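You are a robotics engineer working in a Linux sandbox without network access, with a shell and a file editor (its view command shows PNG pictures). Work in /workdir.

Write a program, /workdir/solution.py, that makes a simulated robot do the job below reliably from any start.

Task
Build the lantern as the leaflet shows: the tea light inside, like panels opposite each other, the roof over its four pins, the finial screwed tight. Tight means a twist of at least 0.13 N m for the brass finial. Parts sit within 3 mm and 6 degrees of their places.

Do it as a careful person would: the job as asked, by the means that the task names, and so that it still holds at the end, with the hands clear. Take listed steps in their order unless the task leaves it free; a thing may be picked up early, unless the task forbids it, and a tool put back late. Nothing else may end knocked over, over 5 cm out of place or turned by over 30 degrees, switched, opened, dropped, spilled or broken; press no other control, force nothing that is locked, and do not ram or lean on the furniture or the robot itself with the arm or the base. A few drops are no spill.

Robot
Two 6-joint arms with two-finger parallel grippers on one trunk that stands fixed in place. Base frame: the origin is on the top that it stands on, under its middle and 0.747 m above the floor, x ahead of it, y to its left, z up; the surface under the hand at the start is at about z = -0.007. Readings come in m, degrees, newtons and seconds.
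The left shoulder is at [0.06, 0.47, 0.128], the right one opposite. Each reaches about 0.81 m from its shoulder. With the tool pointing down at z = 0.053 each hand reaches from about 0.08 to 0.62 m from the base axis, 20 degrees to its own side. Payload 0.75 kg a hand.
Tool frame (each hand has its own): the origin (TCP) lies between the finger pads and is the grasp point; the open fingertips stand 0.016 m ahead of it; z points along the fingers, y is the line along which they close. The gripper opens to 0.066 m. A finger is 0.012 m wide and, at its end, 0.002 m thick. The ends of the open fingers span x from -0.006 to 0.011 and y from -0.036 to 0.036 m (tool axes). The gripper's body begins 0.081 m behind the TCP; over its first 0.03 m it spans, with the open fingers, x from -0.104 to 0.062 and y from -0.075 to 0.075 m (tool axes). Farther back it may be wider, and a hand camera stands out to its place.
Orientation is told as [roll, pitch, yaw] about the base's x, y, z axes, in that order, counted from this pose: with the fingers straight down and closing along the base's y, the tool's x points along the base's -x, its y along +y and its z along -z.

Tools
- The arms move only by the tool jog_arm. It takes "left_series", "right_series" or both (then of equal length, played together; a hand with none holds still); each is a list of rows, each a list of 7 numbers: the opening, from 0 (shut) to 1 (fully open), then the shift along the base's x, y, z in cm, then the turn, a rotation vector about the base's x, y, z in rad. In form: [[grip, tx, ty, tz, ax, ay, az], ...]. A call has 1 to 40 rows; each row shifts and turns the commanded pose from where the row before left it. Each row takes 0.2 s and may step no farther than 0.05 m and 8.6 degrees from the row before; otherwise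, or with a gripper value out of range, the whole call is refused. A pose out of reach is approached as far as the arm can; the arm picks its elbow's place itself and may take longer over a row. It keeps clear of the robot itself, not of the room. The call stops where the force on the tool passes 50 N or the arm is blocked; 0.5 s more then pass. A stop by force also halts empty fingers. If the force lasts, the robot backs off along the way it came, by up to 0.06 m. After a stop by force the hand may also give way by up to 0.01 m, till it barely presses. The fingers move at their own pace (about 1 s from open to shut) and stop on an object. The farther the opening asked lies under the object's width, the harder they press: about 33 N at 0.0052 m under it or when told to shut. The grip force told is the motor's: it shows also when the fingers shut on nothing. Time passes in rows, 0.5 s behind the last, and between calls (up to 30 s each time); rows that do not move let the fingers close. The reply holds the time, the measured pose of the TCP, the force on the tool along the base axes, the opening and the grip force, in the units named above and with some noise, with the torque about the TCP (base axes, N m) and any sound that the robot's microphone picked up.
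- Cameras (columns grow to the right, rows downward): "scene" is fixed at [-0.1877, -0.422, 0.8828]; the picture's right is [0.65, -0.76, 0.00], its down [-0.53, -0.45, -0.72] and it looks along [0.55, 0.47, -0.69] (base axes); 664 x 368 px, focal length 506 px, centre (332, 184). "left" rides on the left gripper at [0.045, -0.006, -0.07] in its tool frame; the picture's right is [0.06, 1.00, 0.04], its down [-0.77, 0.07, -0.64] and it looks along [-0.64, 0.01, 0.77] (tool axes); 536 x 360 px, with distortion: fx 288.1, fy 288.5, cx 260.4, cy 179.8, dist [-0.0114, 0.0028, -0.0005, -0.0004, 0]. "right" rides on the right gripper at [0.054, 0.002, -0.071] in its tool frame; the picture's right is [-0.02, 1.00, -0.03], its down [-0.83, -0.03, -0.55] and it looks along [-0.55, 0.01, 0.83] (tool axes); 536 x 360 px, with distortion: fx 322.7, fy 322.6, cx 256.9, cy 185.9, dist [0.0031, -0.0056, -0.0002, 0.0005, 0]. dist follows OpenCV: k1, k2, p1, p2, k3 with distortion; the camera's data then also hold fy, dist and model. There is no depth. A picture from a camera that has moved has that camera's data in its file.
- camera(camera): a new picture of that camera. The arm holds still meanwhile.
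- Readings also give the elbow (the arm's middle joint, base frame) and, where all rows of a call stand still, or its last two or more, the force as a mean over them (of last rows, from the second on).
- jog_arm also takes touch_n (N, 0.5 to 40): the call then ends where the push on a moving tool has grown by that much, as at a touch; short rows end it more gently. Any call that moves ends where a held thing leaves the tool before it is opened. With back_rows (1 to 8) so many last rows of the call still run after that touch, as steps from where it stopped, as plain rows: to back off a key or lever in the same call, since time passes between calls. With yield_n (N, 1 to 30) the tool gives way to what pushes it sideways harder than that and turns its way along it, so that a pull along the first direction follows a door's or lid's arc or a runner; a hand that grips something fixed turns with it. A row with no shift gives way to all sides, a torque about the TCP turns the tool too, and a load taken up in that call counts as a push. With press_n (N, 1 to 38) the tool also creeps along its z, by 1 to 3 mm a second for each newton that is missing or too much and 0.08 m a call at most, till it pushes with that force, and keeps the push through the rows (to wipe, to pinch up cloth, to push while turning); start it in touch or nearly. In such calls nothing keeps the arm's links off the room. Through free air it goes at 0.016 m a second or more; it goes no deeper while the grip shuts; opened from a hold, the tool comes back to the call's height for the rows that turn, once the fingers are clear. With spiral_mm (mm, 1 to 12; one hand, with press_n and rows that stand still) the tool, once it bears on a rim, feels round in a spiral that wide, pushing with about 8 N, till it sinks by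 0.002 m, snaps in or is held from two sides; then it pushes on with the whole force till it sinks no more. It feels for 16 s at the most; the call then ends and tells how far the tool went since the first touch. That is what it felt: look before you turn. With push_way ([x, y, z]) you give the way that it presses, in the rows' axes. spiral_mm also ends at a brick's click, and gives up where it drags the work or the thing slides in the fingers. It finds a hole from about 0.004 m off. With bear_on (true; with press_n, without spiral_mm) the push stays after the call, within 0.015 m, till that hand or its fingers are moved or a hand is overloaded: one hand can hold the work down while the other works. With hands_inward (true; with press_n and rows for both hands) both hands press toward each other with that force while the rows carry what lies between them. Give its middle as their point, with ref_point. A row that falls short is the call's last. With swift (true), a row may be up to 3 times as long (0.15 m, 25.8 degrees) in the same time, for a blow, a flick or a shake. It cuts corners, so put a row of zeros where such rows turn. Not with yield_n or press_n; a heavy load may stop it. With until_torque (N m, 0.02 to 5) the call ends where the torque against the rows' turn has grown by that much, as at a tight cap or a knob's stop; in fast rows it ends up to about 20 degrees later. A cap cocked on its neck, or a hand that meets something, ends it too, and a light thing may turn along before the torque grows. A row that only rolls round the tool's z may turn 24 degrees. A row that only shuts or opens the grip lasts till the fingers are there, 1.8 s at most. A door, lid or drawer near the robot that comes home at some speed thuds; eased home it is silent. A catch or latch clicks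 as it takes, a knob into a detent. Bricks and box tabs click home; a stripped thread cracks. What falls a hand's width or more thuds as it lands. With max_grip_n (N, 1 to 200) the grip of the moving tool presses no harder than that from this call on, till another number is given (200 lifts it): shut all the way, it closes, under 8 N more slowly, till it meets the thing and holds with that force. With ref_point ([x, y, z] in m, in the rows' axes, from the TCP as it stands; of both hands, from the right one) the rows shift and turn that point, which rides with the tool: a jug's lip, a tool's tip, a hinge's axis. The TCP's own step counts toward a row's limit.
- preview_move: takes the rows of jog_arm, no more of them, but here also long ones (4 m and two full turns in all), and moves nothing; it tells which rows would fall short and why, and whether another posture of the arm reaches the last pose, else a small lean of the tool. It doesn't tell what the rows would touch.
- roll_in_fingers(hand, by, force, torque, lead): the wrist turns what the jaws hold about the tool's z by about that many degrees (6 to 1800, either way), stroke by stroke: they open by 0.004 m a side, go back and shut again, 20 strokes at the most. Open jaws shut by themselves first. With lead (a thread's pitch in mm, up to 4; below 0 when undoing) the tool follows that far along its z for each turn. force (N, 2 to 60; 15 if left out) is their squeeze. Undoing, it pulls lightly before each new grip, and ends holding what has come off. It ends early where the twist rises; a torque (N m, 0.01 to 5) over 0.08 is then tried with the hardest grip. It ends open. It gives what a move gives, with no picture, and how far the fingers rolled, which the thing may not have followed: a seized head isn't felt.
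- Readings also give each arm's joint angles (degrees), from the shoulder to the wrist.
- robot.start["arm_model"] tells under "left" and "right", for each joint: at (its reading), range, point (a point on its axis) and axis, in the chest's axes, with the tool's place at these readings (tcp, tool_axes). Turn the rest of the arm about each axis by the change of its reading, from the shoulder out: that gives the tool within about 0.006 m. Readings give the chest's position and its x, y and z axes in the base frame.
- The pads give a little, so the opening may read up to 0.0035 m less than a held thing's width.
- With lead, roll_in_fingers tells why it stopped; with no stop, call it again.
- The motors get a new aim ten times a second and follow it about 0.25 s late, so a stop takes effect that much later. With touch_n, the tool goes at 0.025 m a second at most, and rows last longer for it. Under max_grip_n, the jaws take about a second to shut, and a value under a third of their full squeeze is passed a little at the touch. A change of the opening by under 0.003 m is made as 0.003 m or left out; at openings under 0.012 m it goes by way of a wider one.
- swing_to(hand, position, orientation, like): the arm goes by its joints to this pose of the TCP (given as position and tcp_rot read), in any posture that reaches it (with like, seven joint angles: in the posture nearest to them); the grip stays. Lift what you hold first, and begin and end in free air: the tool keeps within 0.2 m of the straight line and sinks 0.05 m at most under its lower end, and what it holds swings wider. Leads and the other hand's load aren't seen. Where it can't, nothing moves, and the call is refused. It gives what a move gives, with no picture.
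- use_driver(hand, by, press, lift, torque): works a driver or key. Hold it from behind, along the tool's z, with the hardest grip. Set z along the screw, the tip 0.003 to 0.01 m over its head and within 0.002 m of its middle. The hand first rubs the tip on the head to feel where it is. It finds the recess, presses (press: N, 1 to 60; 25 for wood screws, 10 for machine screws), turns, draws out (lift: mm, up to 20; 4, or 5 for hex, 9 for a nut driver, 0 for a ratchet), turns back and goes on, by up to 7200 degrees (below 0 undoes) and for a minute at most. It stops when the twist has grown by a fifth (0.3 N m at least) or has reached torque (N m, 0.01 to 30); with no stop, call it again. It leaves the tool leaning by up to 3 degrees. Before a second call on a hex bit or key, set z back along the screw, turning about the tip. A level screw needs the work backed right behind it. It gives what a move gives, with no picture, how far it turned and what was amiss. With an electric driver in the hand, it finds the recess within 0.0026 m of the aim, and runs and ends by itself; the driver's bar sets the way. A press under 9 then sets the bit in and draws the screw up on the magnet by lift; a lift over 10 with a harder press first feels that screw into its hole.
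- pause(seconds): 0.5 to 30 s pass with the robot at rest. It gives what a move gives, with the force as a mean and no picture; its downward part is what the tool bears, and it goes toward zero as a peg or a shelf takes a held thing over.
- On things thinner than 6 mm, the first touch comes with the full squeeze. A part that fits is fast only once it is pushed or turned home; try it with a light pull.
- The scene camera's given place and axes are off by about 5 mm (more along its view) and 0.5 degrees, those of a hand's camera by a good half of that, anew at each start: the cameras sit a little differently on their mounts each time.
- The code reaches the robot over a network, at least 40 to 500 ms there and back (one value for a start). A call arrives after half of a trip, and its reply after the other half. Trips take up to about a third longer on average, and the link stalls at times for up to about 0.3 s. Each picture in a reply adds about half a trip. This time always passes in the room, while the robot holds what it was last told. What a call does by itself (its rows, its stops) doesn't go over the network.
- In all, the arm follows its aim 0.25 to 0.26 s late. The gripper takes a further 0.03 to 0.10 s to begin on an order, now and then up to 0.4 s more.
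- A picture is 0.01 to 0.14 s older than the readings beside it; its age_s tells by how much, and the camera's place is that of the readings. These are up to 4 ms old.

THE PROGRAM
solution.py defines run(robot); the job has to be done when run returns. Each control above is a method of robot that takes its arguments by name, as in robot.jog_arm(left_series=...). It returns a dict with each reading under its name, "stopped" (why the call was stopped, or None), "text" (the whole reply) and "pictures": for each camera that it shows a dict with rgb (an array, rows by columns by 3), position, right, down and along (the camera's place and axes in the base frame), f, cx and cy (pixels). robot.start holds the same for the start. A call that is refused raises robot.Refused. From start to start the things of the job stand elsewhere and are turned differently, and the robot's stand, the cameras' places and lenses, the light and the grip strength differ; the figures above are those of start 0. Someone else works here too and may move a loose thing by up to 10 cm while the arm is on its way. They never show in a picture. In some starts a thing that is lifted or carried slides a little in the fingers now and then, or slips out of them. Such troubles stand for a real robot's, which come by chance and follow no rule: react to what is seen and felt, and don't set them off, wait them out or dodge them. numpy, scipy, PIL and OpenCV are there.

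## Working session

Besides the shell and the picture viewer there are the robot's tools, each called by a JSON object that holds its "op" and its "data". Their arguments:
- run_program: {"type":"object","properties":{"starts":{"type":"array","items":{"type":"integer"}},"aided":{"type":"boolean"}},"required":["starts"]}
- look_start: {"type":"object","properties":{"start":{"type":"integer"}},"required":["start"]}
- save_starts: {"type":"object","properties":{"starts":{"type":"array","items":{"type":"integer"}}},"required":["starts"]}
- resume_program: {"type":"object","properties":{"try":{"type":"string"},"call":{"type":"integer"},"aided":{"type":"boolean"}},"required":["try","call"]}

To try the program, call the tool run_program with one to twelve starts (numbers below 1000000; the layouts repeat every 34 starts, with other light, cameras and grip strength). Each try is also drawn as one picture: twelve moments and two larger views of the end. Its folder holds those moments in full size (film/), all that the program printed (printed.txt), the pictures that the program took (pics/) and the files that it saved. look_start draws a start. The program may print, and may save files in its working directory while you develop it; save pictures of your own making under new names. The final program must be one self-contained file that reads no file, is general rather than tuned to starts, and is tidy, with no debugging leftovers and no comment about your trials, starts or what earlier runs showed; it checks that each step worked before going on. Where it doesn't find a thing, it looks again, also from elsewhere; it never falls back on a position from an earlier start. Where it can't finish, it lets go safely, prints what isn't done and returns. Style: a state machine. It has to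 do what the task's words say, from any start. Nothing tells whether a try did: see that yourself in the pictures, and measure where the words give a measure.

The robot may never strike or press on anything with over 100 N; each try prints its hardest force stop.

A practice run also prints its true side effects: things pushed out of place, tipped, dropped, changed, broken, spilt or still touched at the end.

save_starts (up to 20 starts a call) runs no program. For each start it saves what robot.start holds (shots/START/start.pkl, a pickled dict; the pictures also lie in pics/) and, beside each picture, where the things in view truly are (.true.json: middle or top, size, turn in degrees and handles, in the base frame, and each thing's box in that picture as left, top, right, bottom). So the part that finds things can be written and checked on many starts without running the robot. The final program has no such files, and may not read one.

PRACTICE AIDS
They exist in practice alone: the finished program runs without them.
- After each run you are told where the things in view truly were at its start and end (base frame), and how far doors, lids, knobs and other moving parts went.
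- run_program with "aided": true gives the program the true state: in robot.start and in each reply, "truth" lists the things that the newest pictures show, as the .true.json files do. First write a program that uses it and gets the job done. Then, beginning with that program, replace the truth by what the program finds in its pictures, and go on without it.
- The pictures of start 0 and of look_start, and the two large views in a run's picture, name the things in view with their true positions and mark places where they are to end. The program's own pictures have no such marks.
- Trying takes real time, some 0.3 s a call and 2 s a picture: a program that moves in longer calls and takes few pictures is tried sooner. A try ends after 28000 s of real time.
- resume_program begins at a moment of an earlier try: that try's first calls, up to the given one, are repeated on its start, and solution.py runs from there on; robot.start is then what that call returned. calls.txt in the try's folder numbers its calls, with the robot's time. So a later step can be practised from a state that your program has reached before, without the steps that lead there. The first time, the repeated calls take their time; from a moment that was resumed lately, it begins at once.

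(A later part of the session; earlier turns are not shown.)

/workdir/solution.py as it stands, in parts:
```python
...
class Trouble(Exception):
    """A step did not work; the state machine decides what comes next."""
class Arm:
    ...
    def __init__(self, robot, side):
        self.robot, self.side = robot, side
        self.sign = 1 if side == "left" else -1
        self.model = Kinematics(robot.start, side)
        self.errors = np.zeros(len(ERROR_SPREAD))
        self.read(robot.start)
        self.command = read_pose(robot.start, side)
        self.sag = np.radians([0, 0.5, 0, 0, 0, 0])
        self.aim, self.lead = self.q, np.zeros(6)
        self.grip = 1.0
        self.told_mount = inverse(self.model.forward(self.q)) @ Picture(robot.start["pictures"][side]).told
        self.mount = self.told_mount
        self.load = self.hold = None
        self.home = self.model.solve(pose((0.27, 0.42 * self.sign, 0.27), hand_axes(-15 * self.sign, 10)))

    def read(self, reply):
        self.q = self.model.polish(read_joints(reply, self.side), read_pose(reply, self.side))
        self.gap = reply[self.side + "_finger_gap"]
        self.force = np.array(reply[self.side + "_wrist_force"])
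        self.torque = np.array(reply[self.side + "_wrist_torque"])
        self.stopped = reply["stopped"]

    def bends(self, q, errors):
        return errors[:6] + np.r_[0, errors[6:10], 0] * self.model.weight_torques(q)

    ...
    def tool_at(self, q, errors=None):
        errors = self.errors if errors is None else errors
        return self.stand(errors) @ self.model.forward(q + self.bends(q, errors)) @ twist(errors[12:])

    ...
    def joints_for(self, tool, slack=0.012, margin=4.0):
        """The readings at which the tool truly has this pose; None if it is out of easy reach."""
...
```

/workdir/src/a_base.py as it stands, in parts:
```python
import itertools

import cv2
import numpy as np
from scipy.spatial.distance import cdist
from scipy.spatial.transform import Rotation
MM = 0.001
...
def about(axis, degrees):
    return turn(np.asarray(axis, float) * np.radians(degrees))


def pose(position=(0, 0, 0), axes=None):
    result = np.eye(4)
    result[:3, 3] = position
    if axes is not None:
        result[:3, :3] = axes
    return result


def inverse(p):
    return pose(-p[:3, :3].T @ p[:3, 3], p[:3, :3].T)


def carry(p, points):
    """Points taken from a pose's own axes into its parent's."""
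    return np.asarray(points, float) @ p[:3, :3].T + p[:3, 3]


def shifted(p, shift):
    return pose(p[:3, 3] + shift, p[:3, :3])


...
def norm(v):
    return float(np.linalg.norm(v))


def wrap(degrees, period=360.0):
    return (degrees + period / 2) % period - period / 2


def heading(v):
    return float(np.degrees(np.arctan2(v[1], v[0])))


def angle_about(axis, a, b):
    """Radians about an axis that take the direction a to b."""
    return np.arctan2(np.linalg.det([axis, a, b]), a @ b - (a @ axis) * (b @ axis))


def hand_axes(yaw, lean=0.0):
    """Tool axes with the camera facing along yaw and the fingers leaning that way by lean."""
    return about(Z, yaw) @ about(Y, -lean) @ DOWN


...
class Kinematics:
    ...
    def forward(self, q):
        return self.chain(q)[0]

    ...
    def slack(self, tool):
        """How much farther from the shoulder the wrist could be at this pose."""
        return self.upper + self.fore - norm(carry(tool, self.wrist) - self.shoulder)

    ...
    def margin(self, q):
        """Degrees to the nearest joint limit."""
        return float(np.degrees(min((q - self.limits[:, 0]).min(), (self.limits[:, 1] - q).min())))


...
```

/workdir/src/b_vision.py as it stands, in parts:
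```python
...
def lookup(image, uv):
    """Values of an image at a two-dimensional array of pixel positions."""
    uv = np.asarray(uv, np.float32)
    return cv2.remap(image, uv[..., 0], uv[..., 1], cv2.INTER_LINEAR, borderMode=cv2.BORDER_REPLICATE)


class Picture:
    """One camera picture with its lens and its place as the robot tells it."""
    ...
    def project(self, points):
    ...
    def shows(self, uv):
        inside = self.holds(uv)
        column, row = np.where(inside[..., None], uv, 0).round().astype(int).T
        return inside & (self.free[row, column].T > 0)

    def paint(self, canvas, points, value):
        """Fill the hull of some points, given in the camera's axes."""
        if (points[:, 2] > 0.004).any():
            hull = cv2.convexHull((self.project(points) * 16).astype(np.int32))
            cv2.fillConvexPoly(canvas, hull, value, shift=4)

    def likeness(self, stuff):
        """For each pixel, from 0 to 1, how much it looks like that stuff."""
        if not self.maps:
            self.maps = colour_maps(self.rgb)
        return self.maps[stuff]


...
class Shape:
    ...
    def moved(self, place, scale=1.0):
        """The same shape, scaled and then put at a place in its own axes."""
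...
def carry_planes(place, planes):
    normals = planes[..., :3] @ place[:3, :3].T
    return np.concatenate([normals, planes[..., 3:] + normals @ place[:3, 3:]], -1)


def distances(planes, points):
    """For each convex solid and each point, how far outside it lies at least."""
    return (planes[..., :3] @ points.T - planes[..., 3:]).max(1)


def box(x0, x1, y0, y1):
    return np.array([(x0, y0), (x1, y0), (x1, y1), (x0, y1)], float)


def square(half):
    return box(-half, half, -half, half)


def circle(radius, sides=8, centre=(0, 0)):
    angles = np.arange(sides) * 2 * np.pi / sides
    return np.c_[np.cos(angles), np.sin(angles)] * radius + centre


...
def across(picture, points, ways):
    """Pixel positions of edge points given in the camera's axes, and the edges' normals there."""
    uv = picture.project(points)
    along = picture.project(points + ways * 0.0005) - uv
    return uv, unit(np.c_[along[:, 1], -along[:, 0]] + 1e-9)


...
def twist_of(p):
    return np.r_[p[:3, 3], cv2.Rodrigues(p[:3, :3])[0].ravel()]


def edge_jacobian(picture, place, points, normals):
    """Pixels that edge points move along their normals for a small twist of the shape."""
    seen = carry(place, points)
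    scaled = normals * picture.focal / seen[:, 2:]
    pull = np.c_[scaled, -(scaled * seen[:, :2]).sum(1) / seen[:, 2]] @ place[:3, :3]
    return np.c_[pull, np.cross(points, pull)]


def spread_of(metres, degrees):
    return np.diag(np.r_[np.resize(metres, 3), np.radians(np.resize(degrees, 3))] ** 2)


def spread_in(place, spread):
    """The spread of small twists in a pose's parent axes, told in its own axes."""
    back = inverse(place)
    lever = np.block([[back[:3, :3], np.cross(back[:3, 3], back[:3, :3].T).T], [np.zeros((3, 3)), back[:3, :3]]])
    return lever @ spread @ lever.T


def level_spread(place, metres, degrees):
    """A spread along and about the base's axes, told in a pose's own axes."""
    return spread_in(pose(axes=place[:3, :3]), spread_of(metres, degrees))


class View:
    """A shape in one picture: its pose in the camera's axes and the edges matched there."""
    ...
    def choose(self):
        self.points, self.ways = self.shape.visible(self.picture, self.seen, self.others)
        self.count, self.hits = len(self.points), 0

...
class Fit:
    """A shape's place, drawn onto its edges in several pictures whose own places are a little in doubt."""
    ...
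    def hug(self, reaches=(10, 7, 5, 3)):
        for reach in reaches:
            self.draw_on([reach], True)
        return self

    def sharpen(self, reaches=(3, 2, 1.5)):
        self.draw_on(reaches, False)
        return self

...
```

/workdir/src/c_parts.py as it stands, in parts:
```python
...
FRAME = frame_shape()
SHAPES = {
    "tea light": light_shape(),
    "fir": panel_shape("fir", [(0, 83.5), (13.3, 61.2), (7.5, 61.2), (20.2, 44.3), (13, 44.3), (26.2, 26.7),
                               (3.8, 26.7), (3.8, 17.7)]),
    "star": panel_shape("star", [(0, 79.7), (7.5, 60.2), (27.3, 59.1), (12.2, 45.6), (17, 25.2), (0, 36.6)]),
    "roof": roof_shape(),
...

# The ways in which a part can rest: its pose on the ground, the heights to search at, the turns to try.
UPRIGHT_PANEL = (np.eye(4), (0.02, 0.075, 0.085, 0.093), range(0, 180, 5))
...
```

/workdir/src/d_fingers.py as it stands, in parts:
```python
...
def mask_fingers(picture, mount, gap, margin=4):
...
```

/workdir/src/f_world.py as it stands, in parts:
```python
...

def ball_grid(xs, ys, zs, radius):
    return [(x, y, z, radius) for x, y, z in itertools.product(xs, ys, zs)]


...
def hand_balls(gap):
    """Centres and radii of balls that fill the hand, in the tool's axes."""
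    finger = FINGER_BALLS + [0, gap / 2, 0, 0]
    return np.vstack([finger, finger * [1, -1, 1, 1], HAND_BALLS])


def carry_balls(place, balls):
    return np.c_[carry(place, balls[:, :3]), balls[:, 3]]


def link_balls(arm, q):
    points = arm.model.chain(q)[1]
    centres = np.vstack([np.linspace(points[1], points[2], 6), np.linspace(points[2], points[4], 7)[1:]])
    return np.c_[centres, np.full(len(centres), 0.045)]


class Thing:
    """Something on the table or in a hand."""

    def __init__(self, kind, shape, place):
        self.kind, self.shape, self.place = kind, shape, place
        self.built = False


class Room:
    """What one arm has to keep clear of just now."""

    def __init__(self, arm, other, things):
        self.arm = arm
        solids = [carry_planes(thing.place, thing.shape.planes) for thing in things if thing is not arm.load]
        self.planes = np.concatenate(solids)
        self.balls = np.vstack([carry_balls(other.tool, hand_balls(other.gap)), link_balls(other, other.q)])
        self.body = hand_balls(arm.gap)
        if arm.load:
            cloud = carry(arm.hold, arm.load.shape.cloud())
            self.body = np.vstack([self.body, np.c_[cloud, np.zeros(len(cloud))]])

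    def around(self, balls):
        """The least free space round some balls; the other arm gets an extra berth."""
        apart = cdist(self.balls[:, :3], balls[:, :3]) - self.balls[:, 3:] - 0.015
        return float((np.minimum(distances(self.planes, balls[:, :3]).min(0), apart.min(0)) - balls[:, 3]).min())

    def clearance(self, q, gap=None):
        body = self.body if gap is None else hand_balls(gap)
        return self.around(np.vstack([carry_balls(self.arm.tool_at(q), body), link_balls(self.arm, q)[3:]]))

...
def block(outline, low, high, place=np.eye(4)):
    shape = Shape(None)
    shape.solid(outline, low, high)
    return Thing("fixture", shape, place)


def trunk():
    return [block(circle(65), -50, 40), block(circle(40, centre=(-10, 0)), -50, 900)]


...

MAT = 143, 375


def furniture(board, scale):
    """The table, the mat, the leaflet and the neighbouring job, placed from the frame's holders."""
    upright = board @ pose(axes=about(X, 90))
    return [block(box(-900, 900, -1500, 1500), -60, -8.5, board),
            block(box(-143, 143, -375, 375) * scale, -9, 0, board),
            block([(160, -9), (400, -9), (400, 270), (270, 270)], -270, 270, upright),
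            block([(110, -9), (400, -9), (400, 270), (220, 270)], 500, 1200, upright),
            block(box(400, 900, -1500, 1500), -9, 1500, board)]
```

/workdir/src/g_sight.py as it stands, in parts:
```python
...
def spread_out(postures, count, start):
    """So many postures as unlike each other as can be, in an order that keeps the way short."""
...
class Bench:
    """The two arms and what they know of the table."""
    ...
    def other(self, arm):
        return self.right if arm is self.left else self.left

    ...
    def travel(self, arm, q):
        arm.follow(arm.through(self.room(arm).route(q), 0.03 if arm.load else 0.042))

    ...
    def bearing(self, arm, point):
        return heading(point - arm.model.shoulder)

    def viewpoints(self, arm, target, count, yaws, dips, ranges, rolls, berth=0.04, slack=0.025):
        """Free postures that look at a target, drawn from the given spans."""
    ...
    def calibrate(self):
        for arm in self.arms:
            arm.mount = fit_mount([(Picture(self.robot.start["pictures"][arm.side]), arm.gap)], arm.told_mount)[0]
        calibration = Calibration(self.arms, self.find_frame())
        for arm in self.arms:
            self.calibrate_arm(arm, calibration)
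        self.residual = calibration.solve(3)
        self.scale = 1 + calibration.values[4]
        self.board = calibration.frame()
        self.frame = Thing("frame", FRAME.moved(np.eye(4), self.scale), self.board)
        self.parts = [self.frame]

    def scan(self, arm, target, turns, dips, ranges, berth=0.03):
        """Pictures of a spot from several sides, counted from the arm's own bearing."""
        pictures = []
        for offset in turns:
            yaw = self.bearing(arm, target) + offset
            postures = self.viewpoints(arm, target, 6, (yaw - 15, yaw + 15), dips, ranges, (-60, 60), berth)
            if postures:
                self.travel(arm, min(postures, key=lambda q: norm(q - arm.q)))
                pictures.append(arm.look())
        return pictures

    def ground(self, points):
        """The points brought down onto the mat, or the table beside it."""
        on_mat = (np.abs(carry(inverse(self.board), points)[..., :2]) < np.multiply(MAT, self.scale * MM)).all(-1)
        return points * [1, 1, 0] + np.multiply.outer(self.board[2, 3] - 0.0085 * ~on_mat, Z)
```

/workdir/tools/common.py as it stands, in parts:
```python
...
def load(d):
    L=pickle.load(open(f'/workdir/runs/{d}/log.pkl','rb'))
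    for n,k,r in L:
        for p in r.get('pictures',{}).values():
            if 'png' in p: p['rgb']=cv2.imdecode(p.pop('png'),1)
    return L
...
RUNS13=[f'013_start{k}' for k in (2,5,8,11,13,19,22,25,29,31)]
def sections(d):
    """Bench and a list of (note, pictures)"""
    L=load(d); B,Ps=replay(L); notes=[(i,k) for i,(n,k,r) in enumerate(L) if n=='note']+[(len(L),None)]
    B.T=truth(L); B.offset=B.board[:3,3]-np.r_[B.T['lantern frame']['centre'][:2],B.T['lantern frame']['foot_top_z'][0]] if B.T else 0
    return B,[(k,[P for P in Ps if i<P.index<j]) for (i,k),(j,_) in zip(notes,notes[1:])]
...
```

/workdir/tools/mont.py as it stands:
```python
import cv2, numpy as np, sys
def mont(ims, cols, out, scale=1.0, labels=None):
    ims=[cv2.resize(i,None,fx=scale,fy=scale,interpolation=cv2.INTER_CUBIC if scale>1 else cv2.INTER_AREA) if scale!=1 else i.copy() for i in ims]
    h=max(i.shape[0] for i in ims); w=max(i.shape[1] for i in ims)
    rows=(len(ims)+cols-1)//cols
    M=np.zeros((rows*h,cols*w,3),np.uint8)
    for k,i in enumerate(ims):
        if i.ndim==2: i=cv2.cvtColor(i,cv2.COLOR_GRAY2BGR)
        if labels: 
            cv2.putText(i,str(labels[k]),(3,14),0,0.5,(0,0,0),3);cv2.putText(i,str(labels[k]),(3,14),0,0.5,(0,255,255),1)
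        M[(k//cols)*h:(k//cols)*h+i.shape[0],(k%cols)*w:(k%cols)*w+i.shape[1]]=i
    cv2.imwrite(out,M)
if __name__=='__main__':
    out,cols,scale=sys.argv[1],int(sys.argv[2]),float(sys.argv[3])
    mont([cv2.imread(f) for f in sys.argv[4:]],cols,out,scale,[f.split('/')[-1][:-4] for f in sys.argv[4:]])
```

View /workdir/view/a.png

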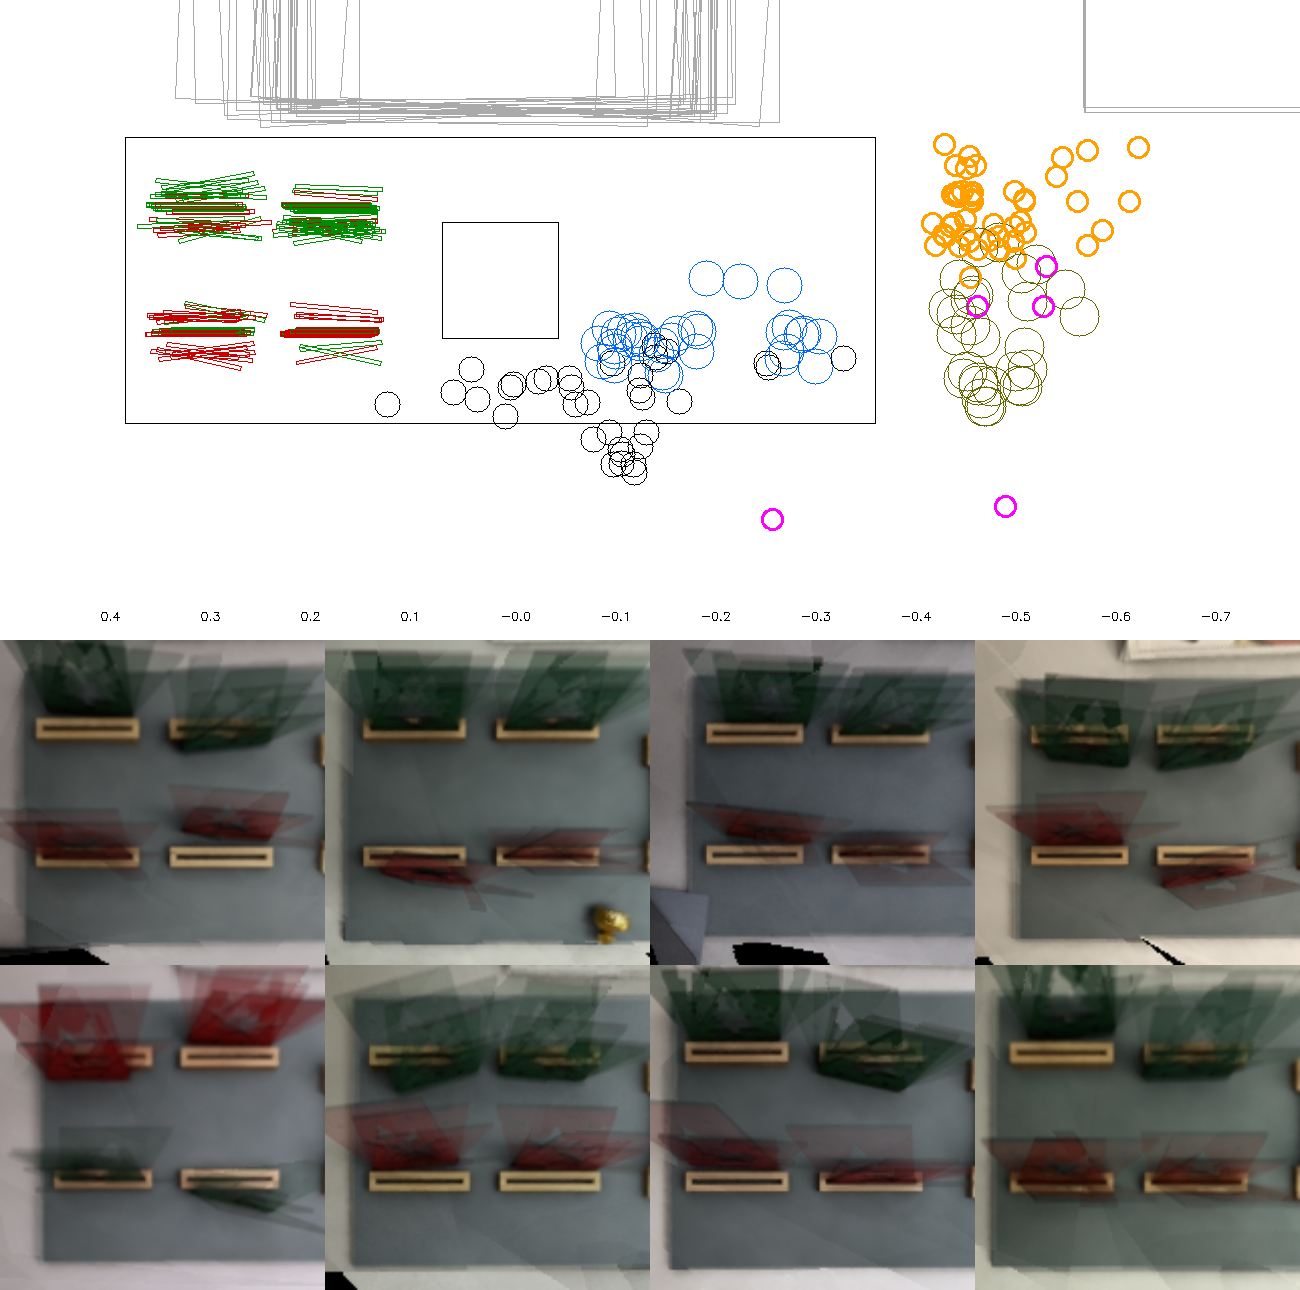

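```bash
cd /workdir && python3 - <<'EOF'
s=open('src/c_parts.py').read()
a=s.index('# The ways in which')
s=s[:a]+'''
def panel_stances(stuff):
    return [(np.eye(4), [(stuff, height) for height in (0.02, 0.07, 0.08, 0.087)], range(0, 180, 5))]


# The ways in which a part can rest: its pose on the ground, what shows at which height, the turns to try.
STANCES = {
    "tea light": [(np.eye(4), [("white", 0.014), ("wood", 0.024)], [0])],
    "fir": panel_stances("fir"),
    "star": panel_stances("star"),
    "roof": [(np.eye(4), [("roof", 0.004), ("star", 0.009)], range(0, 90, 5))],
    "finial": [(pose((-0.012, 0, 0.013), about(Y, 90)), [("brass", 0.013)], range(0, 360, 15)),
               (pose((-0.012, 0, 0.017), about(Y, 114)), [("brass", 0.011)], range(0, 360, 15)),
               (np.eye(4), [("brass", 0.008), ("brass", 0.024)], [0])],
}
'''
open('src/c_parts.py','w').write(s)

s=open('src/f_world.py').read()
a=s.index('MAT = 143')
s=s[:a]+'''def furniture(board, scale):
    """The table, the mat with its stands, the leaflet and the neighbouring job, placed from the frame."""
    upright = board @ pose(axes=about(X, 90))
    stands = [block((box(-10, 10, -52, 52) + middle) * scale, 0, 11, board)
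              for middle in itertools.product((-53, 72), (168, 302))]
    return stands + [block(box(-900, 900, -1500, 1500), -60, -MAT_HEIGHT, board),
                     block(square(1) * MAT * scale, -MAT_HEIGHT, 0, board),
                     block([(152, -9), (400, -9), (400, 270), (262, 270)], -330, 285, upright),
                     block([(110, -9), (400, -9), (400, 270), (220, 270)], 500, 1200, upright),
                     block(box(-30, 200, -1200, -415), -9, 100, board),
                     block(box(-170, 200, -1200, -415), -9, 40, board),
                     block(box(400, 900, -1500, 1500), -9, 1500, board)]
'''
s=s.replace('''def ball_grid''','''MAT, MAT_HEIGHT = np.array([143, 375]), 8.5


def ball_grid''',1)
s=s.replace('''class Thing:''','''def arm_balls(arm):
    return np.vstack([carry_balls(arm.tool, hand_balls(arm.gap)), link_balls(arm, arm.q)])


class Thing:''').replace("np.vstack([carry_balls(other.tool, hand_balls(other.gap)), link_balls(other, other.q)])","arm_balls(other)")
s=s.replace('''        self.built = False
''','''        self.built = False

    @property
    def middle(self):
        corners = np.vstack(self.shape.corners)
        return carry(self.place, (corners.min(0) + corners.max(0)) / 2)
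''')
open('src/f_world.py','w').write(s)

s=open('src/b_vision.py').read()
s=s.replace('''    def likeness(''','''    def hide(self, balls):
        """Mark what lies behind some balls, given in the base frame, as not to be seen."""
        seen = carry(inverse(self.place), balls[:, :3])
        ahead = seen[:, 2] > balls[:, 3]
        sizes = self.focal[0] * balls[ahead, 3] * np.linalg.norm(seen[ahead], axis=1) / seen[ahead, 2] ** 2
        for centre, size in zip(self.project(seen[ahead]).round().astype(int).tolist(), sizes):
            cv2.circle(self.free, centre, int(size + 3.5), 0, -1)

    def cover(self, things):
        """For each pixel, about how far the nearest of some known things is."""
        depth = np.full((self.height, self.width), 9.0, np.float32)
        solids = [carry(inverse(self.place) @ t.place, corners) for t in things for corners in t.shape.corners]
        for corners in sorted(solids, key=lambda corners: -corners[:, 2].mean()):
            self.paint(depth, corners, corners[:, 2].mean())
        return depth

    def likeness(''')
open('src/b_vision.py','w').write(s)

s=open('src/a_base.py').read()
s=s.replace("import itertools\n","import copy\nimport itertools\nfrom collections import Counter, namedtuple\n")
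open('src/a_base.py','w').write(s)

s=open('src/e_arm.py').read()
s=s.replace('''        self.read(robot.start)
''','''        self.load = self.hold = None
        self.read(robot.start)
''').replace('''        self.mount = self.told_mount
        self.load = self.hold = None
''','''        self.mount = self.told_mount
''').replace('''        self.stopped = reply["stopped"]
''','''        self.stopped = reply["stopped"]
        if self.load:
            self.load.place = self.tool @ self.hold
''').replace('''        self.told_mount = inverse(self.model.forward(self.q)) @ Picture(robot.start["pictures"][side]).told
''','''        self.first_picture = Picture(robot.start["pictures"][side])
        self.told_mount = inverse(self.model.forward(self.q)) @ self.first_picture.told
''')
open('src/e_arm.py','w').write(s)

s=open('src/g_sight.py').read()
s=s.replace('Picture(self.robot.start["pictures"][arm.side])','arm.first_picture')
s=s.replace('''        self.parts = [self.frame]
''','''        self.parts = [self.frame]
        self.shapes = {kind: shape.moved(np.eye(4), self.scale) for kind, shape in SHAPES.items()}

    def look(self, arm):
        picture = arm.look()
        picture.hide(arm_balls(self.other(arm)))
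        return picture
''').replace("pictures.append(arm.look())","pictures.append(self.look(arm))")
s=s.replace("np.multiply(MAT, self.scale * MM)","MAT * self.scale * MM").replace("0.0085 * ~on_mat","MAT_HEIGHT * MM * ~on_mat")
s+='''
    def besides(self, thing):
        return [part for part in self.parts if part is not thing]

    def find(self, kind, pictures, middle, half_x, half_y, count=1):
        """Add up to so many new parts of a kind that rest within a rectangle; gives those found."""
        shape, ground, found = self.shapes[kind], self.ground(middle + grid(half_x, half_y)), []
        covers = [picture.cover(self.parts) for picture in pictures]
        fits = [Fit(shape, place, level_spread(place, (0.005, 0.005, 0.002), (3, 3, 12)), pictures, self.parts)
                for stance in STANCES[kind] for place in likely_places(shape, stance, pictures, covers, ground, 3 + count)]
        for fit in sorted((fit.hug((7, 5, 3)).sharpen() for fit in fits), key=lambda fit: -fit.support):
            part = Thing(kind, shape, fit.place)
            apart = all(norm((part.middle - other.middle)[:2]) > 0.02 for other in self.parts)
            if len(found) < count and fit.support > 0.55 and fit.count > 80 and apart:
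                debug("found", kind, fit.support, fit.count, part=part)
                found.append(part)
                self.parts.append(part)
        return found

    def promise(self, arm, q, thing, blank):
        """How well a picture from this posture would fix a thing's pose."""
        picture = copy.copy(blank)
        picture.free, picture.place = blank.free.copy(), arm.tool_at(q) @ arm.mount
        picture.hide(arm_balls(self.other(arm)))
        view = View(picture, thing.shape, thing.place, self.besides(thing))
        view.choose()
        normals = across(picture, carry(view.seen, view.points), view.ways @ view.seen[:3, :3].T)[1]
        jacobian = edge_jacobian(picture, view.seen, view.points, normals)
        return jacobian.T @ jacobian

    def study(self, arm, thing, count, target=None):
        """Pictures of a thing from those free viewpoints that together show it best."""
        target = thing.middle if target is None else target
        size = np.ptp(np.vstack(thing.shape.corners), axis=0).max()
        yaw, blank = self.bearing(arm, target), copy.copy(arm.first_picture)
        blank.free = np.ones_like(blank.free)
        mask_fingers(blank, arm.mount, arm.gap)
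        postures = self.viewpoints(arm, target, 40, (yaw - 100, yaw + 100), (8, 80),
                                   (0.1 + 0.5 * size, 0.2 + 0.7 * size), (-70, 70), 0.02)
        if len(postures) < count:
            raise Trouble(f"the {arm.side} camera cannot get a view of the {thing.kind}")
        gains = [self.promise(arm, q, thing, blank) for q in postures]
        known, chosen, pictures = np.linalg.inv(spread_of(0.002, 2)), [], []
        for _ in range(count):
            best = int(np.argmin([np.diag(np.linalg.inv(known + gain)) @ np.repeat([1, 0.1 * size ** 2], 3)
                                  for gain in gains]))
            known = known + gains.pop(best)
            chosen.append(postures.pop(best))
        for q in spread_out(chosen, count, arm.q):
            self.travel(arm, q)
            pictures.append(self.look(arm))
        return pictures

    def anchor(self, pictures):
        """Find the frame anew, and tie the pictures' places to it."""
        frame = self.frame
        spread = spread_of((0.001, 0.001, 0.0002), (0.05, 0.05, 0.6))
        fit = Fit(frame.shape, frame.place, spread, pictures, self.besides(frame)).sharpen((5, 3, 2, 1.5))
        debug("anchor", fit.support, [view.count for view in fit.views], twist_of(inverse(frame.place) @ fit.place) * 1000)
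        if fit.support < 0.4:
            return
        frame.place = fit.place
        for view in fit.views:
            left = np.linalg.inv(np.linalg.inv(spread_in(view.seen, view.picture.doubt)) + 0.3 * view.information)
            view.picture.place = fit.place @ inverse(view.seen)
            view.picture.doubt = spread_in(inverse(view.seen), left)
'''
open('src/g_sight.py','w').write(s)
EOF
cat > src/f2_search.py <<'EOF'
# ------------------------------------------------------------------ search

CELL = 0.002


def grid(half_x, half_y):
    xs, ys = (np.arange(-round(half / CELL), round(half / CELL) + 1) * CELL for half in (half_x, half_y))
    return np.stack(np.meshgrid(xs, ys, [0.0], indexing="ij"), -1)[:, :, 0]


def evidence(pictures, covers, stuff, points):
    """From 0 to 1, how much each point of a grid looks like the stuff in all pictures that show it."""
    total, count = 0.0, 0
    for picture, cover in zip(pictures, covers):
        seen = carry(inverse(picture.place), points).astype(np.float32)
        uv = picture.project(seen)
        shown = picture.shows(uv) & (seen[..., 2] < lookup(cover, uv))
        total += shown * np.log(0.08 + 0.92 * lookup(picture.likeness(stuff), uv))
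        count += shown
    return (np.exp(total / np.maximum(count, 1)) * (count >= 2)).astype(np.float32)


def section(shape, place, height):
    """A filter that answers to the shape's cross-section at a height, and not to what lies round it."""
    half = np.abs(carry(place, np.vstack(shape.corners))[:, :2]).max() + 0.012
    points = grid(half, half)
    away = distances(carry_planes(place, shape.planes), points.reshape(-1, 3) + height * Z).min(0)
    inside, round_it = away < 0.0005, (away > 0.002) & (away < 0.009)
    return (inside / inside.sum() - 0.8 * round_it / round_it.sum()).reshape(points.shape[:2]).astype(np.float32)


def likely_places(shape, stance, pictures, covers, ground, count):
    """The best few poses of a part that rests in this stance somewhere on a grid of ground points."""
    rest, layers, spins = stance
    places = [pose(axes=about(Z, spin)) @ rest for spin in spins]
    scores = 0.0
    for stuff, height in layers:
        layer = evidence(pictures, covers, stuff, ground + height * Z) / len(layers)
        scores += np.array([cv2.filter2D(layer, -1, section(shape, place, height), borderType=cv2.BORDER_CONSTANT)
                            for place in places])
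    peaks = np.argwhere((scores == maximum_filter(scores, (5, 13, 13), mode="wrap")) & (scores > 0.12))
    peaks = sorted(map(tuple, peaks), key=lambda peak: -scores[peak])[:count]
    return [shifted(places[k], ground[i, j]) for k, i, j in peaks]
EOF
sed -i 's/^from scipy.spatial.distance/from scipy.ndimage import maximum_filter\nfrom scipy.spatial.distance/' src/a_base.py
cat > /tmp/b.py <<'EOF'
exec(open('/workdir/tools/common.py').read())
def debug(*a,**k): print(' ',a[1][:3],'%d/%d'%(a[2]*100,a[3]),end='')
for d in RUNS13:
    B,S=sections(d); Ps=[P for k,Q in S if k['tag']=='survey' for P in Q]; t0=time.time(); print(d,end='')
    B.frame=Thing('frame',FRAME.moved(np.eye(4),B.scale),B.board); B.parts=[B.frame]; B.shapes={k:s.moved(np.eye(4),B.scale) for k,s in SHAPES.items()}
    for kind,n in (('roof',1),('star',2),('fir',2),('finial',1),('tea light',1)):
        tr=[np.array(k['thing']['centre'])+B.offset for k,_ in S if k['tag']=='close' and kind in k['thing']['name']]
        F=B.find(kind,Ps,B.board[:3,3]+[-.04,0,0],.22,.42,n)
        print('',[int(min(norm(p.middle-c) for c in tr)*1000) for p in F],'MISSING' if len(F)<n else '',end='')
    print(' %.0fs'%(time.time()-t0))
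EOF
python3 /tmp/b.py
```

```text
013_start2  roo 89/2524 [2]   sta 84/1201  sta 63/1316 [2, 2]   fir 79/1782  fir 64/1438 [2, 3]   fin 93/604 [4]   tea 95/612 [3]  5s
013_start5  roo 86/3780 [0]   sta 87/1055  sta 81/1418 [1, 0]   fir 69/1936  fir 69/1677 [2, 2]   fin 77/276 [3]   tea 85/650 [1]  5s
013_start8  roo 90/3967 [2]   sta 86/1596  sta 80/1465 [4, 3]   fir 66/1561  fir 62/1804 [3, 2]   fin 93/605 [3]   tea 90/668 [3]  5s
013_start11  roo 82/2501 [2]   sta 91/1342  sta 87/1710 [3, 4]   fir 85/1453  fir 85/2136 [4, 3]   fin 88/422 [2]   tea 88/636 [1]  5s
013_start13  roo 91/3096 [3]   sta 80/1223  sta 74/2011 [5, 3]   fir 69/1371  fir 62/1836 [3, 5]   fin 83/865 [0]   tea 90/550 [3]  5s
013_start19  roo 91/3646 [0]   sta 80/2099  sta 80/1500 [1, 1]   fir 86/1790  fir 84/1987 [1, 1]   fin 82/633 [2]   tea 90/519 [2]  5s
013_start22  roo 89/3446 [0]   sta 85/1552  sta 83/1771 [1, 1]   fir 86/1455  fir 70/1445 [1, 2]   fin 89/366 [2]   tea 93/573 [1]  5s
013_start25  roo 86/3859 [1]   sta 68/1138  sta 68/1575 [1, 1]   fir 77/2277  fir 65/1601 [1, 1]   fin 74/751 [1]   tea 89/553 [1]  5s
013_start29  roo 93/3467 [0]   sta 90/1125  sta 79/1834 [1, 1]   fir 73/1258  fir 65/1936 [1, 1]   fin 87/773 [2]   tea 93/731 [2]  5s
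013_start31  roo 88/3898 [1]   sta 88/1624  sta 81/1756 [1, 2]   fir 65/2471  fir 60/1528 [0, 1]   fin 80/569 [1]   tea 89/685 [1]  5s
```

```bash
cd /workdir && cat > src/h_plan.py <<'EOF'
# ---------------------------------------------------------------- planning

PAD = np.array([3.1, 0, 11.0]) * MM
LIFT = 0.03

# width and opening of the grip; spots where the pads go; leans of the hand; the part's symmetry;
# the height over its seat at which it is clear of the lantern. Lengths in mm.
Handling = namedtuple("Handling", "width opening spots leans symmetry entry")
PANEL_HANDLING = Handling(3.8, 24, [(x, 0, PANEL_TOP - 10) for x in (-26, -13, 0, 13, 26)],
                          range(-80, 81, 10), 180, PIN_TOP - FLOOR + 3)
HANDLING = {
    "tea light": Handling(2 * LIGHT_RADIUS, 50, [(0, 0, LIGHT_TOP - 4.5)], (-20, -8, -4, 0, 4, 8, 20), 15, 10),
    "fir": PANEL_HANDLING,
    "star": PANEL_HANDLING,
    "roof": Handling(2 * BLOCK_HALF, 52, [(0, 0, BLOCK_FOOT + 11)], range(-50, 51, 10), 90, 14),
    "finial": Handling(2 * FINIAL_RADIUS, 40, [(0, 0, 8.0)], range(-120, 121, 10), 15, 14),
}

Station = namedtuple("Station", "cost place short")
Plan = namedtuple("Plan", "cost arm grasp source target short final")
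NO_STATION = Station(np.inf, None, 0.0)


def twins(kind, place):
    """The poses that a part's symmetry makes alike; of a round part that lies, one has its y level."""
    symmetry = HANDLING[kind].symmetry
    first = heading(place[2, :2]) if symmetry < 90 and abs(place[2, 2]) < 0.9 else 0.0
    return [place @ pose(axes=about(Z, first + spin)) for spin in range(0, 360, symmetry)]


def nearest_twin(kind, place, like):
    spin = np.degrees(angle_about(place[:3, 2], place[:3, 0], like[:3, 0]))
    symmetry = HANDLING[kind].symmetry
    return place @ pose(axes=about(Z, spin if symmetry < 90 else spin - wrap(spin, symmetry)))


class Planner:
    """Chooses the arm and the grasp with which a part can be both taken up and put down."""

    def __init__(self, bench, part):
        self.bench, self.part = bench, part
        self.handling = HANDLING[part.kind]
        self.grasps = [pose(np.multiply(spot, MM * bench.scale), hand_axes(0, lean)) @ pose(-PAD)
                       for spot, lean in itertools.product(self.handling.spots, self.handling.leans)]

    def effort(self, room, tool, rise):
        """The cost of working at a tool pose and of the way straight up from it."""
        arm, tools = room.arm, [shifted(tool, share * rise * Z) for share in (1, 0, 0.5)]
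        postures = []
        for each in tools:
            postures.append(arm.joints_for(each))
            if postures[-1] is None:
                return np.inf
        free = min(room.clearance(q, self.handling.opening * MM) for q in postures)
        if free < 0.0025:
            return np.inf
        lean = np.degrees(np.arccos(np.clip(-tool[2, 2], -1, 1)))
        return ((lean / 45) ** 2 + 15 * tool[2, 1] ** 2 + 4 * np.exp(-free / 0.004)
                + 6 * np.exp(-arm.model.slack(tools[0]) / 0.02) + 6 * np.exp(-postures[0][4] / 0.2)
                + 2 * np.exp(-arm.model.margin(postures[1]) / 8) + 0.03 * postures[1][5] ** 2)

    def stations(self, arm, place, rise, shorts=(0.0,), wanted=None):
        """For each grasp, the best way to hold the part at a place, or as little short of it as can be."""
        things = self.bench.fixtures + self.bench.besides(self.part)
        result = [NO_STATION] * len(self.grasps)
        for short in shorts:
            room = Room(arm, None, things + [Thing(None, self.part.shape, shifted(place, short * Z))])
            open_ones = [k for k, found in enumerate(result) if found is NO_STATION and (not wanted or wanted[k].place is not None)]
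            for twin, k in itertools.product(twins(self.part.kind, place), open_ones):
                tool = shifted(twin, short * Z) @ self.grasps[k]
                if tool[2, 2] < 0 and abs(tool[2, 1]) < 0.52:
                    aside = carry(self.grasps[k], PAD)[0]
                    cost = self.effort(room, tool, rise - short) + short / 0.012 + (aside / 0.04) ** 2
                    if cost < result[k].cost:
                        result[k] = Station(cost, twin, short)
        return result

    def best(self, sources, targets, final):
        plans = [Plan(a.cost + b.cost, arm, grasp, a.place, b.place, b.short, final)
                 for arm in sources for grasp, a, b in zip(self.grasps, sources[arm], targets[arm])]
        return min(plans, key=lambda plan: plan.cost)

    def stopovers(self):
        """Free places on the mat where the part can be put down and taken anew."""
        bench = self.bench
        if self.part.kind == "tea light":
            rests = [np.eye(4)]
        elif self.part.kind == "finial":
            rests = [pose(axes=about(Z, spin)) @ STANCES["finial"][0][0] for spin in (90, -90, 130, -130)]
        else:
            return []
        room = Room(bench.left, None, bench.besides(self.part))
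        spots = [carry(bench.board, (x, y, 0)) for x, y in ((-0.1, 0.05), (-0.1, -0.03), (-0.09, -0.12), (0, -0.2), (0, -0.28))]
        spots = [spot for spot in spots if room.around(np.array([[*spot + 0.01 * Z, 0]])) > 0.025]
        return [pose(spot, bench.board[:3, :3]) @ rest for spot in spots for rest in rests]

    def plan(self, seat):
        arms, kind = self.bench.arms, self.part.kind
        entry = self.handling.entry * MM * self.bench.scale + 0.01
        shorts = {"tea light": [0.0], "roof": [0.0], "finial": [0.006]}.get(kind, np.arange(0, 0.06, 0.006))
        sources = {arm: self.stations(arm, self.part.place, LIFT + 0.01) for arm in arms}
        seats = {arm: self.stations(arm, seat, entry, shorts) for arm in arms}
        best = self.best(sources, seats, True)
        if best.cost > 9:
            for place in self.stopovers():
                stops = {arm: self.stations(arm, place, LIFT + 0.01) for arm in arms}
                first = self.best(sources, stops, False)
                cost = 0.5 * first.cost + self.best(stops, seats, True).cost + 1
                if cost < best.cost:
                    best = first._replace(cost=cost)
        if not np.isfinite(best.cost):
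            raise Trouble(f"no grasp takes the {kind} to its place")
        return best


def seats_of(kind, scale):
    """Where the parts of a kind belong, in the frame's axes."""
    if kind in ("fir", "star"):
        turns = (-90, 90) if kind == "fir" else (180, 0)
        return [pose(axes=about(Z, angle)) @ pose(np.array([0, SLOT, FLOOR]) * scale * MM) for angle in turns]
    height = {"tea light": FLOOR, "roof": POST_TOP, "finial": POST_TOP + BLOCK_TOP}[kind]
    return [pose(height * scale * MM * Z)]
EOF
python3 - <<'EOF'
s=open('/workdir/src/f_world.py').read()
s=s.replace("self.balls = arm_balls(other)","self.balls = arm_balls(other) if other else np.zeros((0, 4))")
s=s.replace("apart.min(0))","apart.min(0, initial=1.0))")
open('/workdir/src/f_world.py','w').write(s)
EOF
cat > tools/plantest.py <<'EOF'
exec(open('/workdir/tools/common.py').read())
def debug(*a,**k): pass
class R: pass
for s in map(int,sys.argv[1:]):
    T={}
    for f in sum([glob.glob(f'shots/{s+k}/pics/*.true.json') for k in (0,34,68)],[]):
        d=json.load(open(f))
        for t in (d if isinstance(d,list) else d.get('things',d)): T[t['name'],tuple(np.round(t['centre'][:2],2)) if 'panel' in t['name'] else 0]=t
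    if ('lantern frame',0) not in T: continue
    F=T['lantern frame',0]; r=R(); r.start=pickle.load(open(f'shots/{s}/start.pkl','rb')); B=Bench(r); t0=time.time()
    B.board=pose((*F['centre'][:2],F['foot_top_z'][0]),about(Z,wrap(F['yaw'],90))); B.scale=F['size'][0]/.116
    B.frame=Thing('frame',FRAME.moved(np.eye(4),B.scale),B.board); B.parts=[B.frame]; B.fixtures=trunk()+furniture(B.board,B.scale)
    for t in T.values():
        for k in SHAPES:
            if k in t['name']:
                p=pose((*t['centre'][:2],t['foot_top_z'][0]),about(Z,t['yaw']))
                if k=='finial': p=p@pose(axes=about(Z,s*77))@STANCES[k][0][0]
                B.parts.append(Thing(k,SHAPES[k].moved(np.eye(4),B.scale),p))
    line=str(s)
    for k in SHAPES:
        for part,seat in zip([p for p in B.parts if p.kind==k],seats_of(k,B.scale)):
            try:
                p=Planner(B,part).plan(B.board@seat); tool=p.target@p.grasp
                line+=' |%s %s%.0f l%.0f%s%s'%(k[:3],p.arm.side[0].upper(),p.cost,np.degrees(np.arccos(min(1,-tool[2,2]))),' s%.0f'%(p.short*1000) if p.short and k!='finial' else '','' if p.final else ' RELAY')
            except Trouble as e: line+=f' |{k[:3]} NONE'
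            part.place=B.board@seat
    print(line,'%.0fs'%(time.time()-t0),flush=True)
EOF
(python3 tools/plantest.py $(seq 0 16) > /tmp/p1 2>&1 & python3 tools/plantest.py $(seq 17 33) > /tmp/p2 2>&1; wait); cat /tmp/p1 /tmp/p2
```

```text
0 |tea L2 l8 |fir L2 l30 |fir L1 l20 |sta L3 l30 |sta L1 l20 |roo R5 l30 |fin R7 l20 RELAY 14s
1 |tea R4 l8 |fir L3 l40 |fir L2 l20 |sta L5 l40 |sta L2 l20 |roo R4 l30 |fin L5 l50 7s
2 |tea R5 l8 |fir L1 l20 |fir L1 l10 |sta L2 l20 |sta L1 l0 |roo R4 l30 |fin NONE 14s
3 |tea R3 l8 |fir L2 l30 |fir L1 l20 |sta L4 l40 |sta L1 l10 |roo R4 l20 |fin R4 l50 7s
4 |tea R3 l4 |fir L3 l40 |fir L2 l20 |sta L5 l50 |roo R4 l20 |fin R4 l50 6s
5 |tea R2 l4 |fir L3 l40 |fir L2 l30 |sta R10 l60 s12 |sta L3 l30 |roo R3 l10 |fin L4 l50 8s
6 |tea R2 l8 |fir L3 l30 |fir L2 l20 |sta L7 l50 |sta L2 l20 |roo R3 l20 |fin R5 l70 8s
7 |tea R2 l4 |fir L3 l40 |fir L2 l20 |sta L7 l50 s6 |sta L2 l20 |roo R3 l10 |fin NONE 14s
8 |tea L3 l4 |fir L1 l20 |fir L1 l10 |sta L3 l30 |sta L1 l0 |roo R4 l20 |fin R5 l70 9s
9 |tea R2 l4 |fir R3 l30 |fir L2 l30 |sta L10 l60 s18 |sta L3 l40 |roo R3 l10 |fin R4 l40 7s
10 |tea R4 l0 RELAY |fir L1 l10 |fir L1 l0 |sta L1 l10 |sta L1 l0 |roo R6 l40 |fin L5 l50 8s
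11 |tea R4 l8 RELAY |fir L1 l20 |fir L1 l10 |sta L2 l20 |sta L1 l10 |roo R6 l40 |fin R5 l60 9s
12 |tea R4 l8 RELAY |fir L2 l20 |fir L1 l10 |sta L3 l30 |sta L1 l10 |roo R6 l40 |fin NONE 15s
13 |tea R4 l8 RELAY |fir L2 l20 |fir L1 l10 |sta L2 l30 |sta L1 l10 |roo R5 l30 |fin R8 l60 9s
15 |tea R2 l8 |fir L3 l40 |fir L2 l30 |sta L11 l70 s24 |sta L3 l30 |roo R3 l20 |fin R6 l80 7s
16 |tea R2 l4 |fir L3 l40 |fir L2 l30 |sta L6 l50 |sta L2 l30 |roo R3 l10 |fin R4 l50 7s
17 |tea R3 l8 |fir L2 l30 |fir L1 l20 |sta L4 l40 |sta L1 l20 |roo R4 l20 |fin R6 l10 RELAY 14s
18 |tea R2 l8 |fir L2 l30 |fir L1 l20 |sta L8 l50 s6 |roo R3 l10 |fin R5 l60 6s
19 |tea R2 l0 |fir L3 l40 |fir L2 l30 |sta L9 l60 s12 |sta L2 l30 |roo R3 l10 |fin R5 l80 7s
20 |tea R4 l8 |fir L3 l40 |fir L2 l20 |sta L6 l50 |sta L2 l20 |roo R4 l30 |fin R7 l30 RELAY 13s
21 |tea R3 l4 |fir L3 l40 |fir L2 l30 |sta L6 l50 |sta L2 l30 |roo R4 l20 |fin R5 l50 7s
22 |tea R2 l4 |fir L4 l40 |fir L2 l30 |sta L9 l60 s12 |sta L3 l30 |roo R3 l10 |fin NONE 14s
23 |tea R2 l4 |fir L3 l40 |fir L2 l30 |sta L5 l40 |sta L2 l30 |roo R4 l20 |fin R5 l70 8s
24 |tea L5 l8 |fir L1 l20 |fir L1 l10 |sta L3 l30 |sta L1 l10 |roo R5 l30 |fin L5 l40 8s
25 |tea R2 l8 |fir L3 l40 |fir L2 l30 |sta L16 l80 s30 |sta L3 l40 |roo R3 l10 |fin R4 l50 7s
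26 |tea R3 l8 |fir L3 l40 |fir L2 l20 |sta L8 l60 s12 |sta L2 l20 |roo R4 l30 |fin R6 l80 7s
27 |tea R5 l20 RELAY |fir L2 l20 |fir L1 l10 |sta L3 l30 |sta L1 l10 |roo R5 l30 |fin R6 l10 RELAY 16s
28 |tea L3 l4 |fir L1 l20 |fir L1 l10 |sta L2 l20 |sta L1 l0 |roo R5 l40 |fin L5 l60 7s
29 |tea R2 l0 |fir L2 l30 |fir L2 l20 |sta L10 l60 s12 |sta L2 l20 |roo R2 l0 |fin R7 l30 RELAY 15s
30 |tea R3 l8 |fir L2 l30 |fir L1 l20 |sta L5 l40 |sta L1 l20 |roo R4 l20 |fin R4 l40 7s
31 |tea R2 l4 |fir L4 l40 |fir L2 l30 |sta L9 l60 s12 |sta L3 l30 |roo R3 l10 |fin R4 l40 6s
32 |tea R2 l0 |fir L2 l30 |fir L1 l20 |sta L6 l40 |sta L1 l20 |roo R3 l10 |fin R6 l20 RELAY 14s
33 |tea R4 l20 RELAY |fir L1 l20 |fir L1 l10 |sta L2 l20 |sta L1 l0 |roo R6 l50 |fin R5 l70 7s
```

```bash
cd /workdir && cat > /tmp/c.py <<'EOF'
import sys
for s in ('2','7','22'):
    sys.argv=['',s]
    exec(open('/workdir/tools/plantest.py').read().replace("part.place=B.board@seat","part.old=part.place; part.place=B.board@seat").replace("p=Planner(B,part).plan(B.board@seat)","raise Trouble()"))
    part.place=part.old; P=Planner(B,part); print(part.place[:3,3],B.board[:3,3],len(P.stopovers()))
    for a in B.arms:
        print(np.array([x.cost for x in P.stations(a,part.place,.04)]).round(0)); print(np.array([x.cost for x in P.stations(a,B.board@seat,.024,[.006])]).round(0))
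    print(np.array([x.cost for x in P.stations(a,P.stopovers()[-1],.04)]).round(0))
EOF
python3 /tmp/c.py
```

```text
2 |tea NONE |fir NONE |fir NONE |sta NONE |sta NONE |roo NONE |fin NONE 0s
[ 0.14 -0.06 -0.01] [0.32 0.07 0.  ] 20
[inf inf inf inf inf inf inf inf inf inf inf inf inf inf inf inf inf inf inf inf inf inf inf inf inf]
[inf inf inf  6.  5.  4.  3.  3.  2.  2.  2.  1.  2.  1.  1.  2.  2.  3.  3.  4.  5.  6. inf inf inf]
[inf inf inf inf inf inf inf inf inf inf inf inf inf inf inf inf inf inf inf inf inf inf inf inf inf]
[inf inf inf  6.  5.  4.  3.  3.  2.  3.  4. inf inf inf  4.  2.  2.  3.  3.  4.  5.  6. inf inf inf]
[ 1.  1.  1.  1.  1.  1.  2. inf  4. inf inf inf inf inf inf inf inf inf  2.  2.  2. inf inf inf inf]
7 |tea NONE |fir NONE |fir NONE |sta NONE |sta NONE |roo NONE |fin NONE 0s
[ 0.19 -0.11  0.01] [ 0.34 -0.02  0.  ] 20
[inf inf inf inf inf inf inf inf inf inf inf inf inf inf inf inf inf inf inf inf inf inf inf inf inf]
[inf inf inf  6.  5.  4.  3.  3.  2.  2.  2.  4. inf  4.  2.  2.  2.  3.  3.  4.  4.  6. inf inf inf]
[inf inf inf inf inf inf inf inf inf inf inf inf inf inf inf inf inf inf inf inf inf inf inf inf inf]
[inf inf inf  6.  5.  4.  3.  3.  2.  2.  2.  2.  4.  2.  1.  2.  2.  3.  3.  4.  4.  6. inf inf inf]
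[ 1.  1.  1.  1.  1.  1.  2.  3.  3. inf inf inf inf inf inf inf inf inf  2.  2.  1.  1.  2.  2.  3.]
22 |tea NONE |fir NONE |fir NONE |sta NONE |sta NONE |roo NONE |fin NONE 0s
[ 0.15 -0.15 -0.  ] [ 0.36 -0.03  0.  ] 20
[inf inf inf inf inf inf inf inf inf inf inf inf inf inf inf inf inf inf inf inf inf inf inf inf inf]
[inf inf inf  6.  5.  4.  3.  3.  2.  2.  3. inf inf inf  3.  2.  2.  3.  3.  4.  5.  6. inf inf inf]
[inf inf inf inf inf inf inf inf inf inf inf inf inf inf inf inf inf inf inf inf inf inf inf inf inf]
[inf inf inf  6.  5.  4.  3.  3.  2.  2.  2.  2.  4.  2.  2.  2.  2.  3.  3.  4.  5.  6. inf inf inf]
[ 1.  1.  1.  1.  1.  1.  2.  3.  3. inf inf inf inf inf inf inf inf inf  2.  1.  1.  1.  2.  2.  3.]
```

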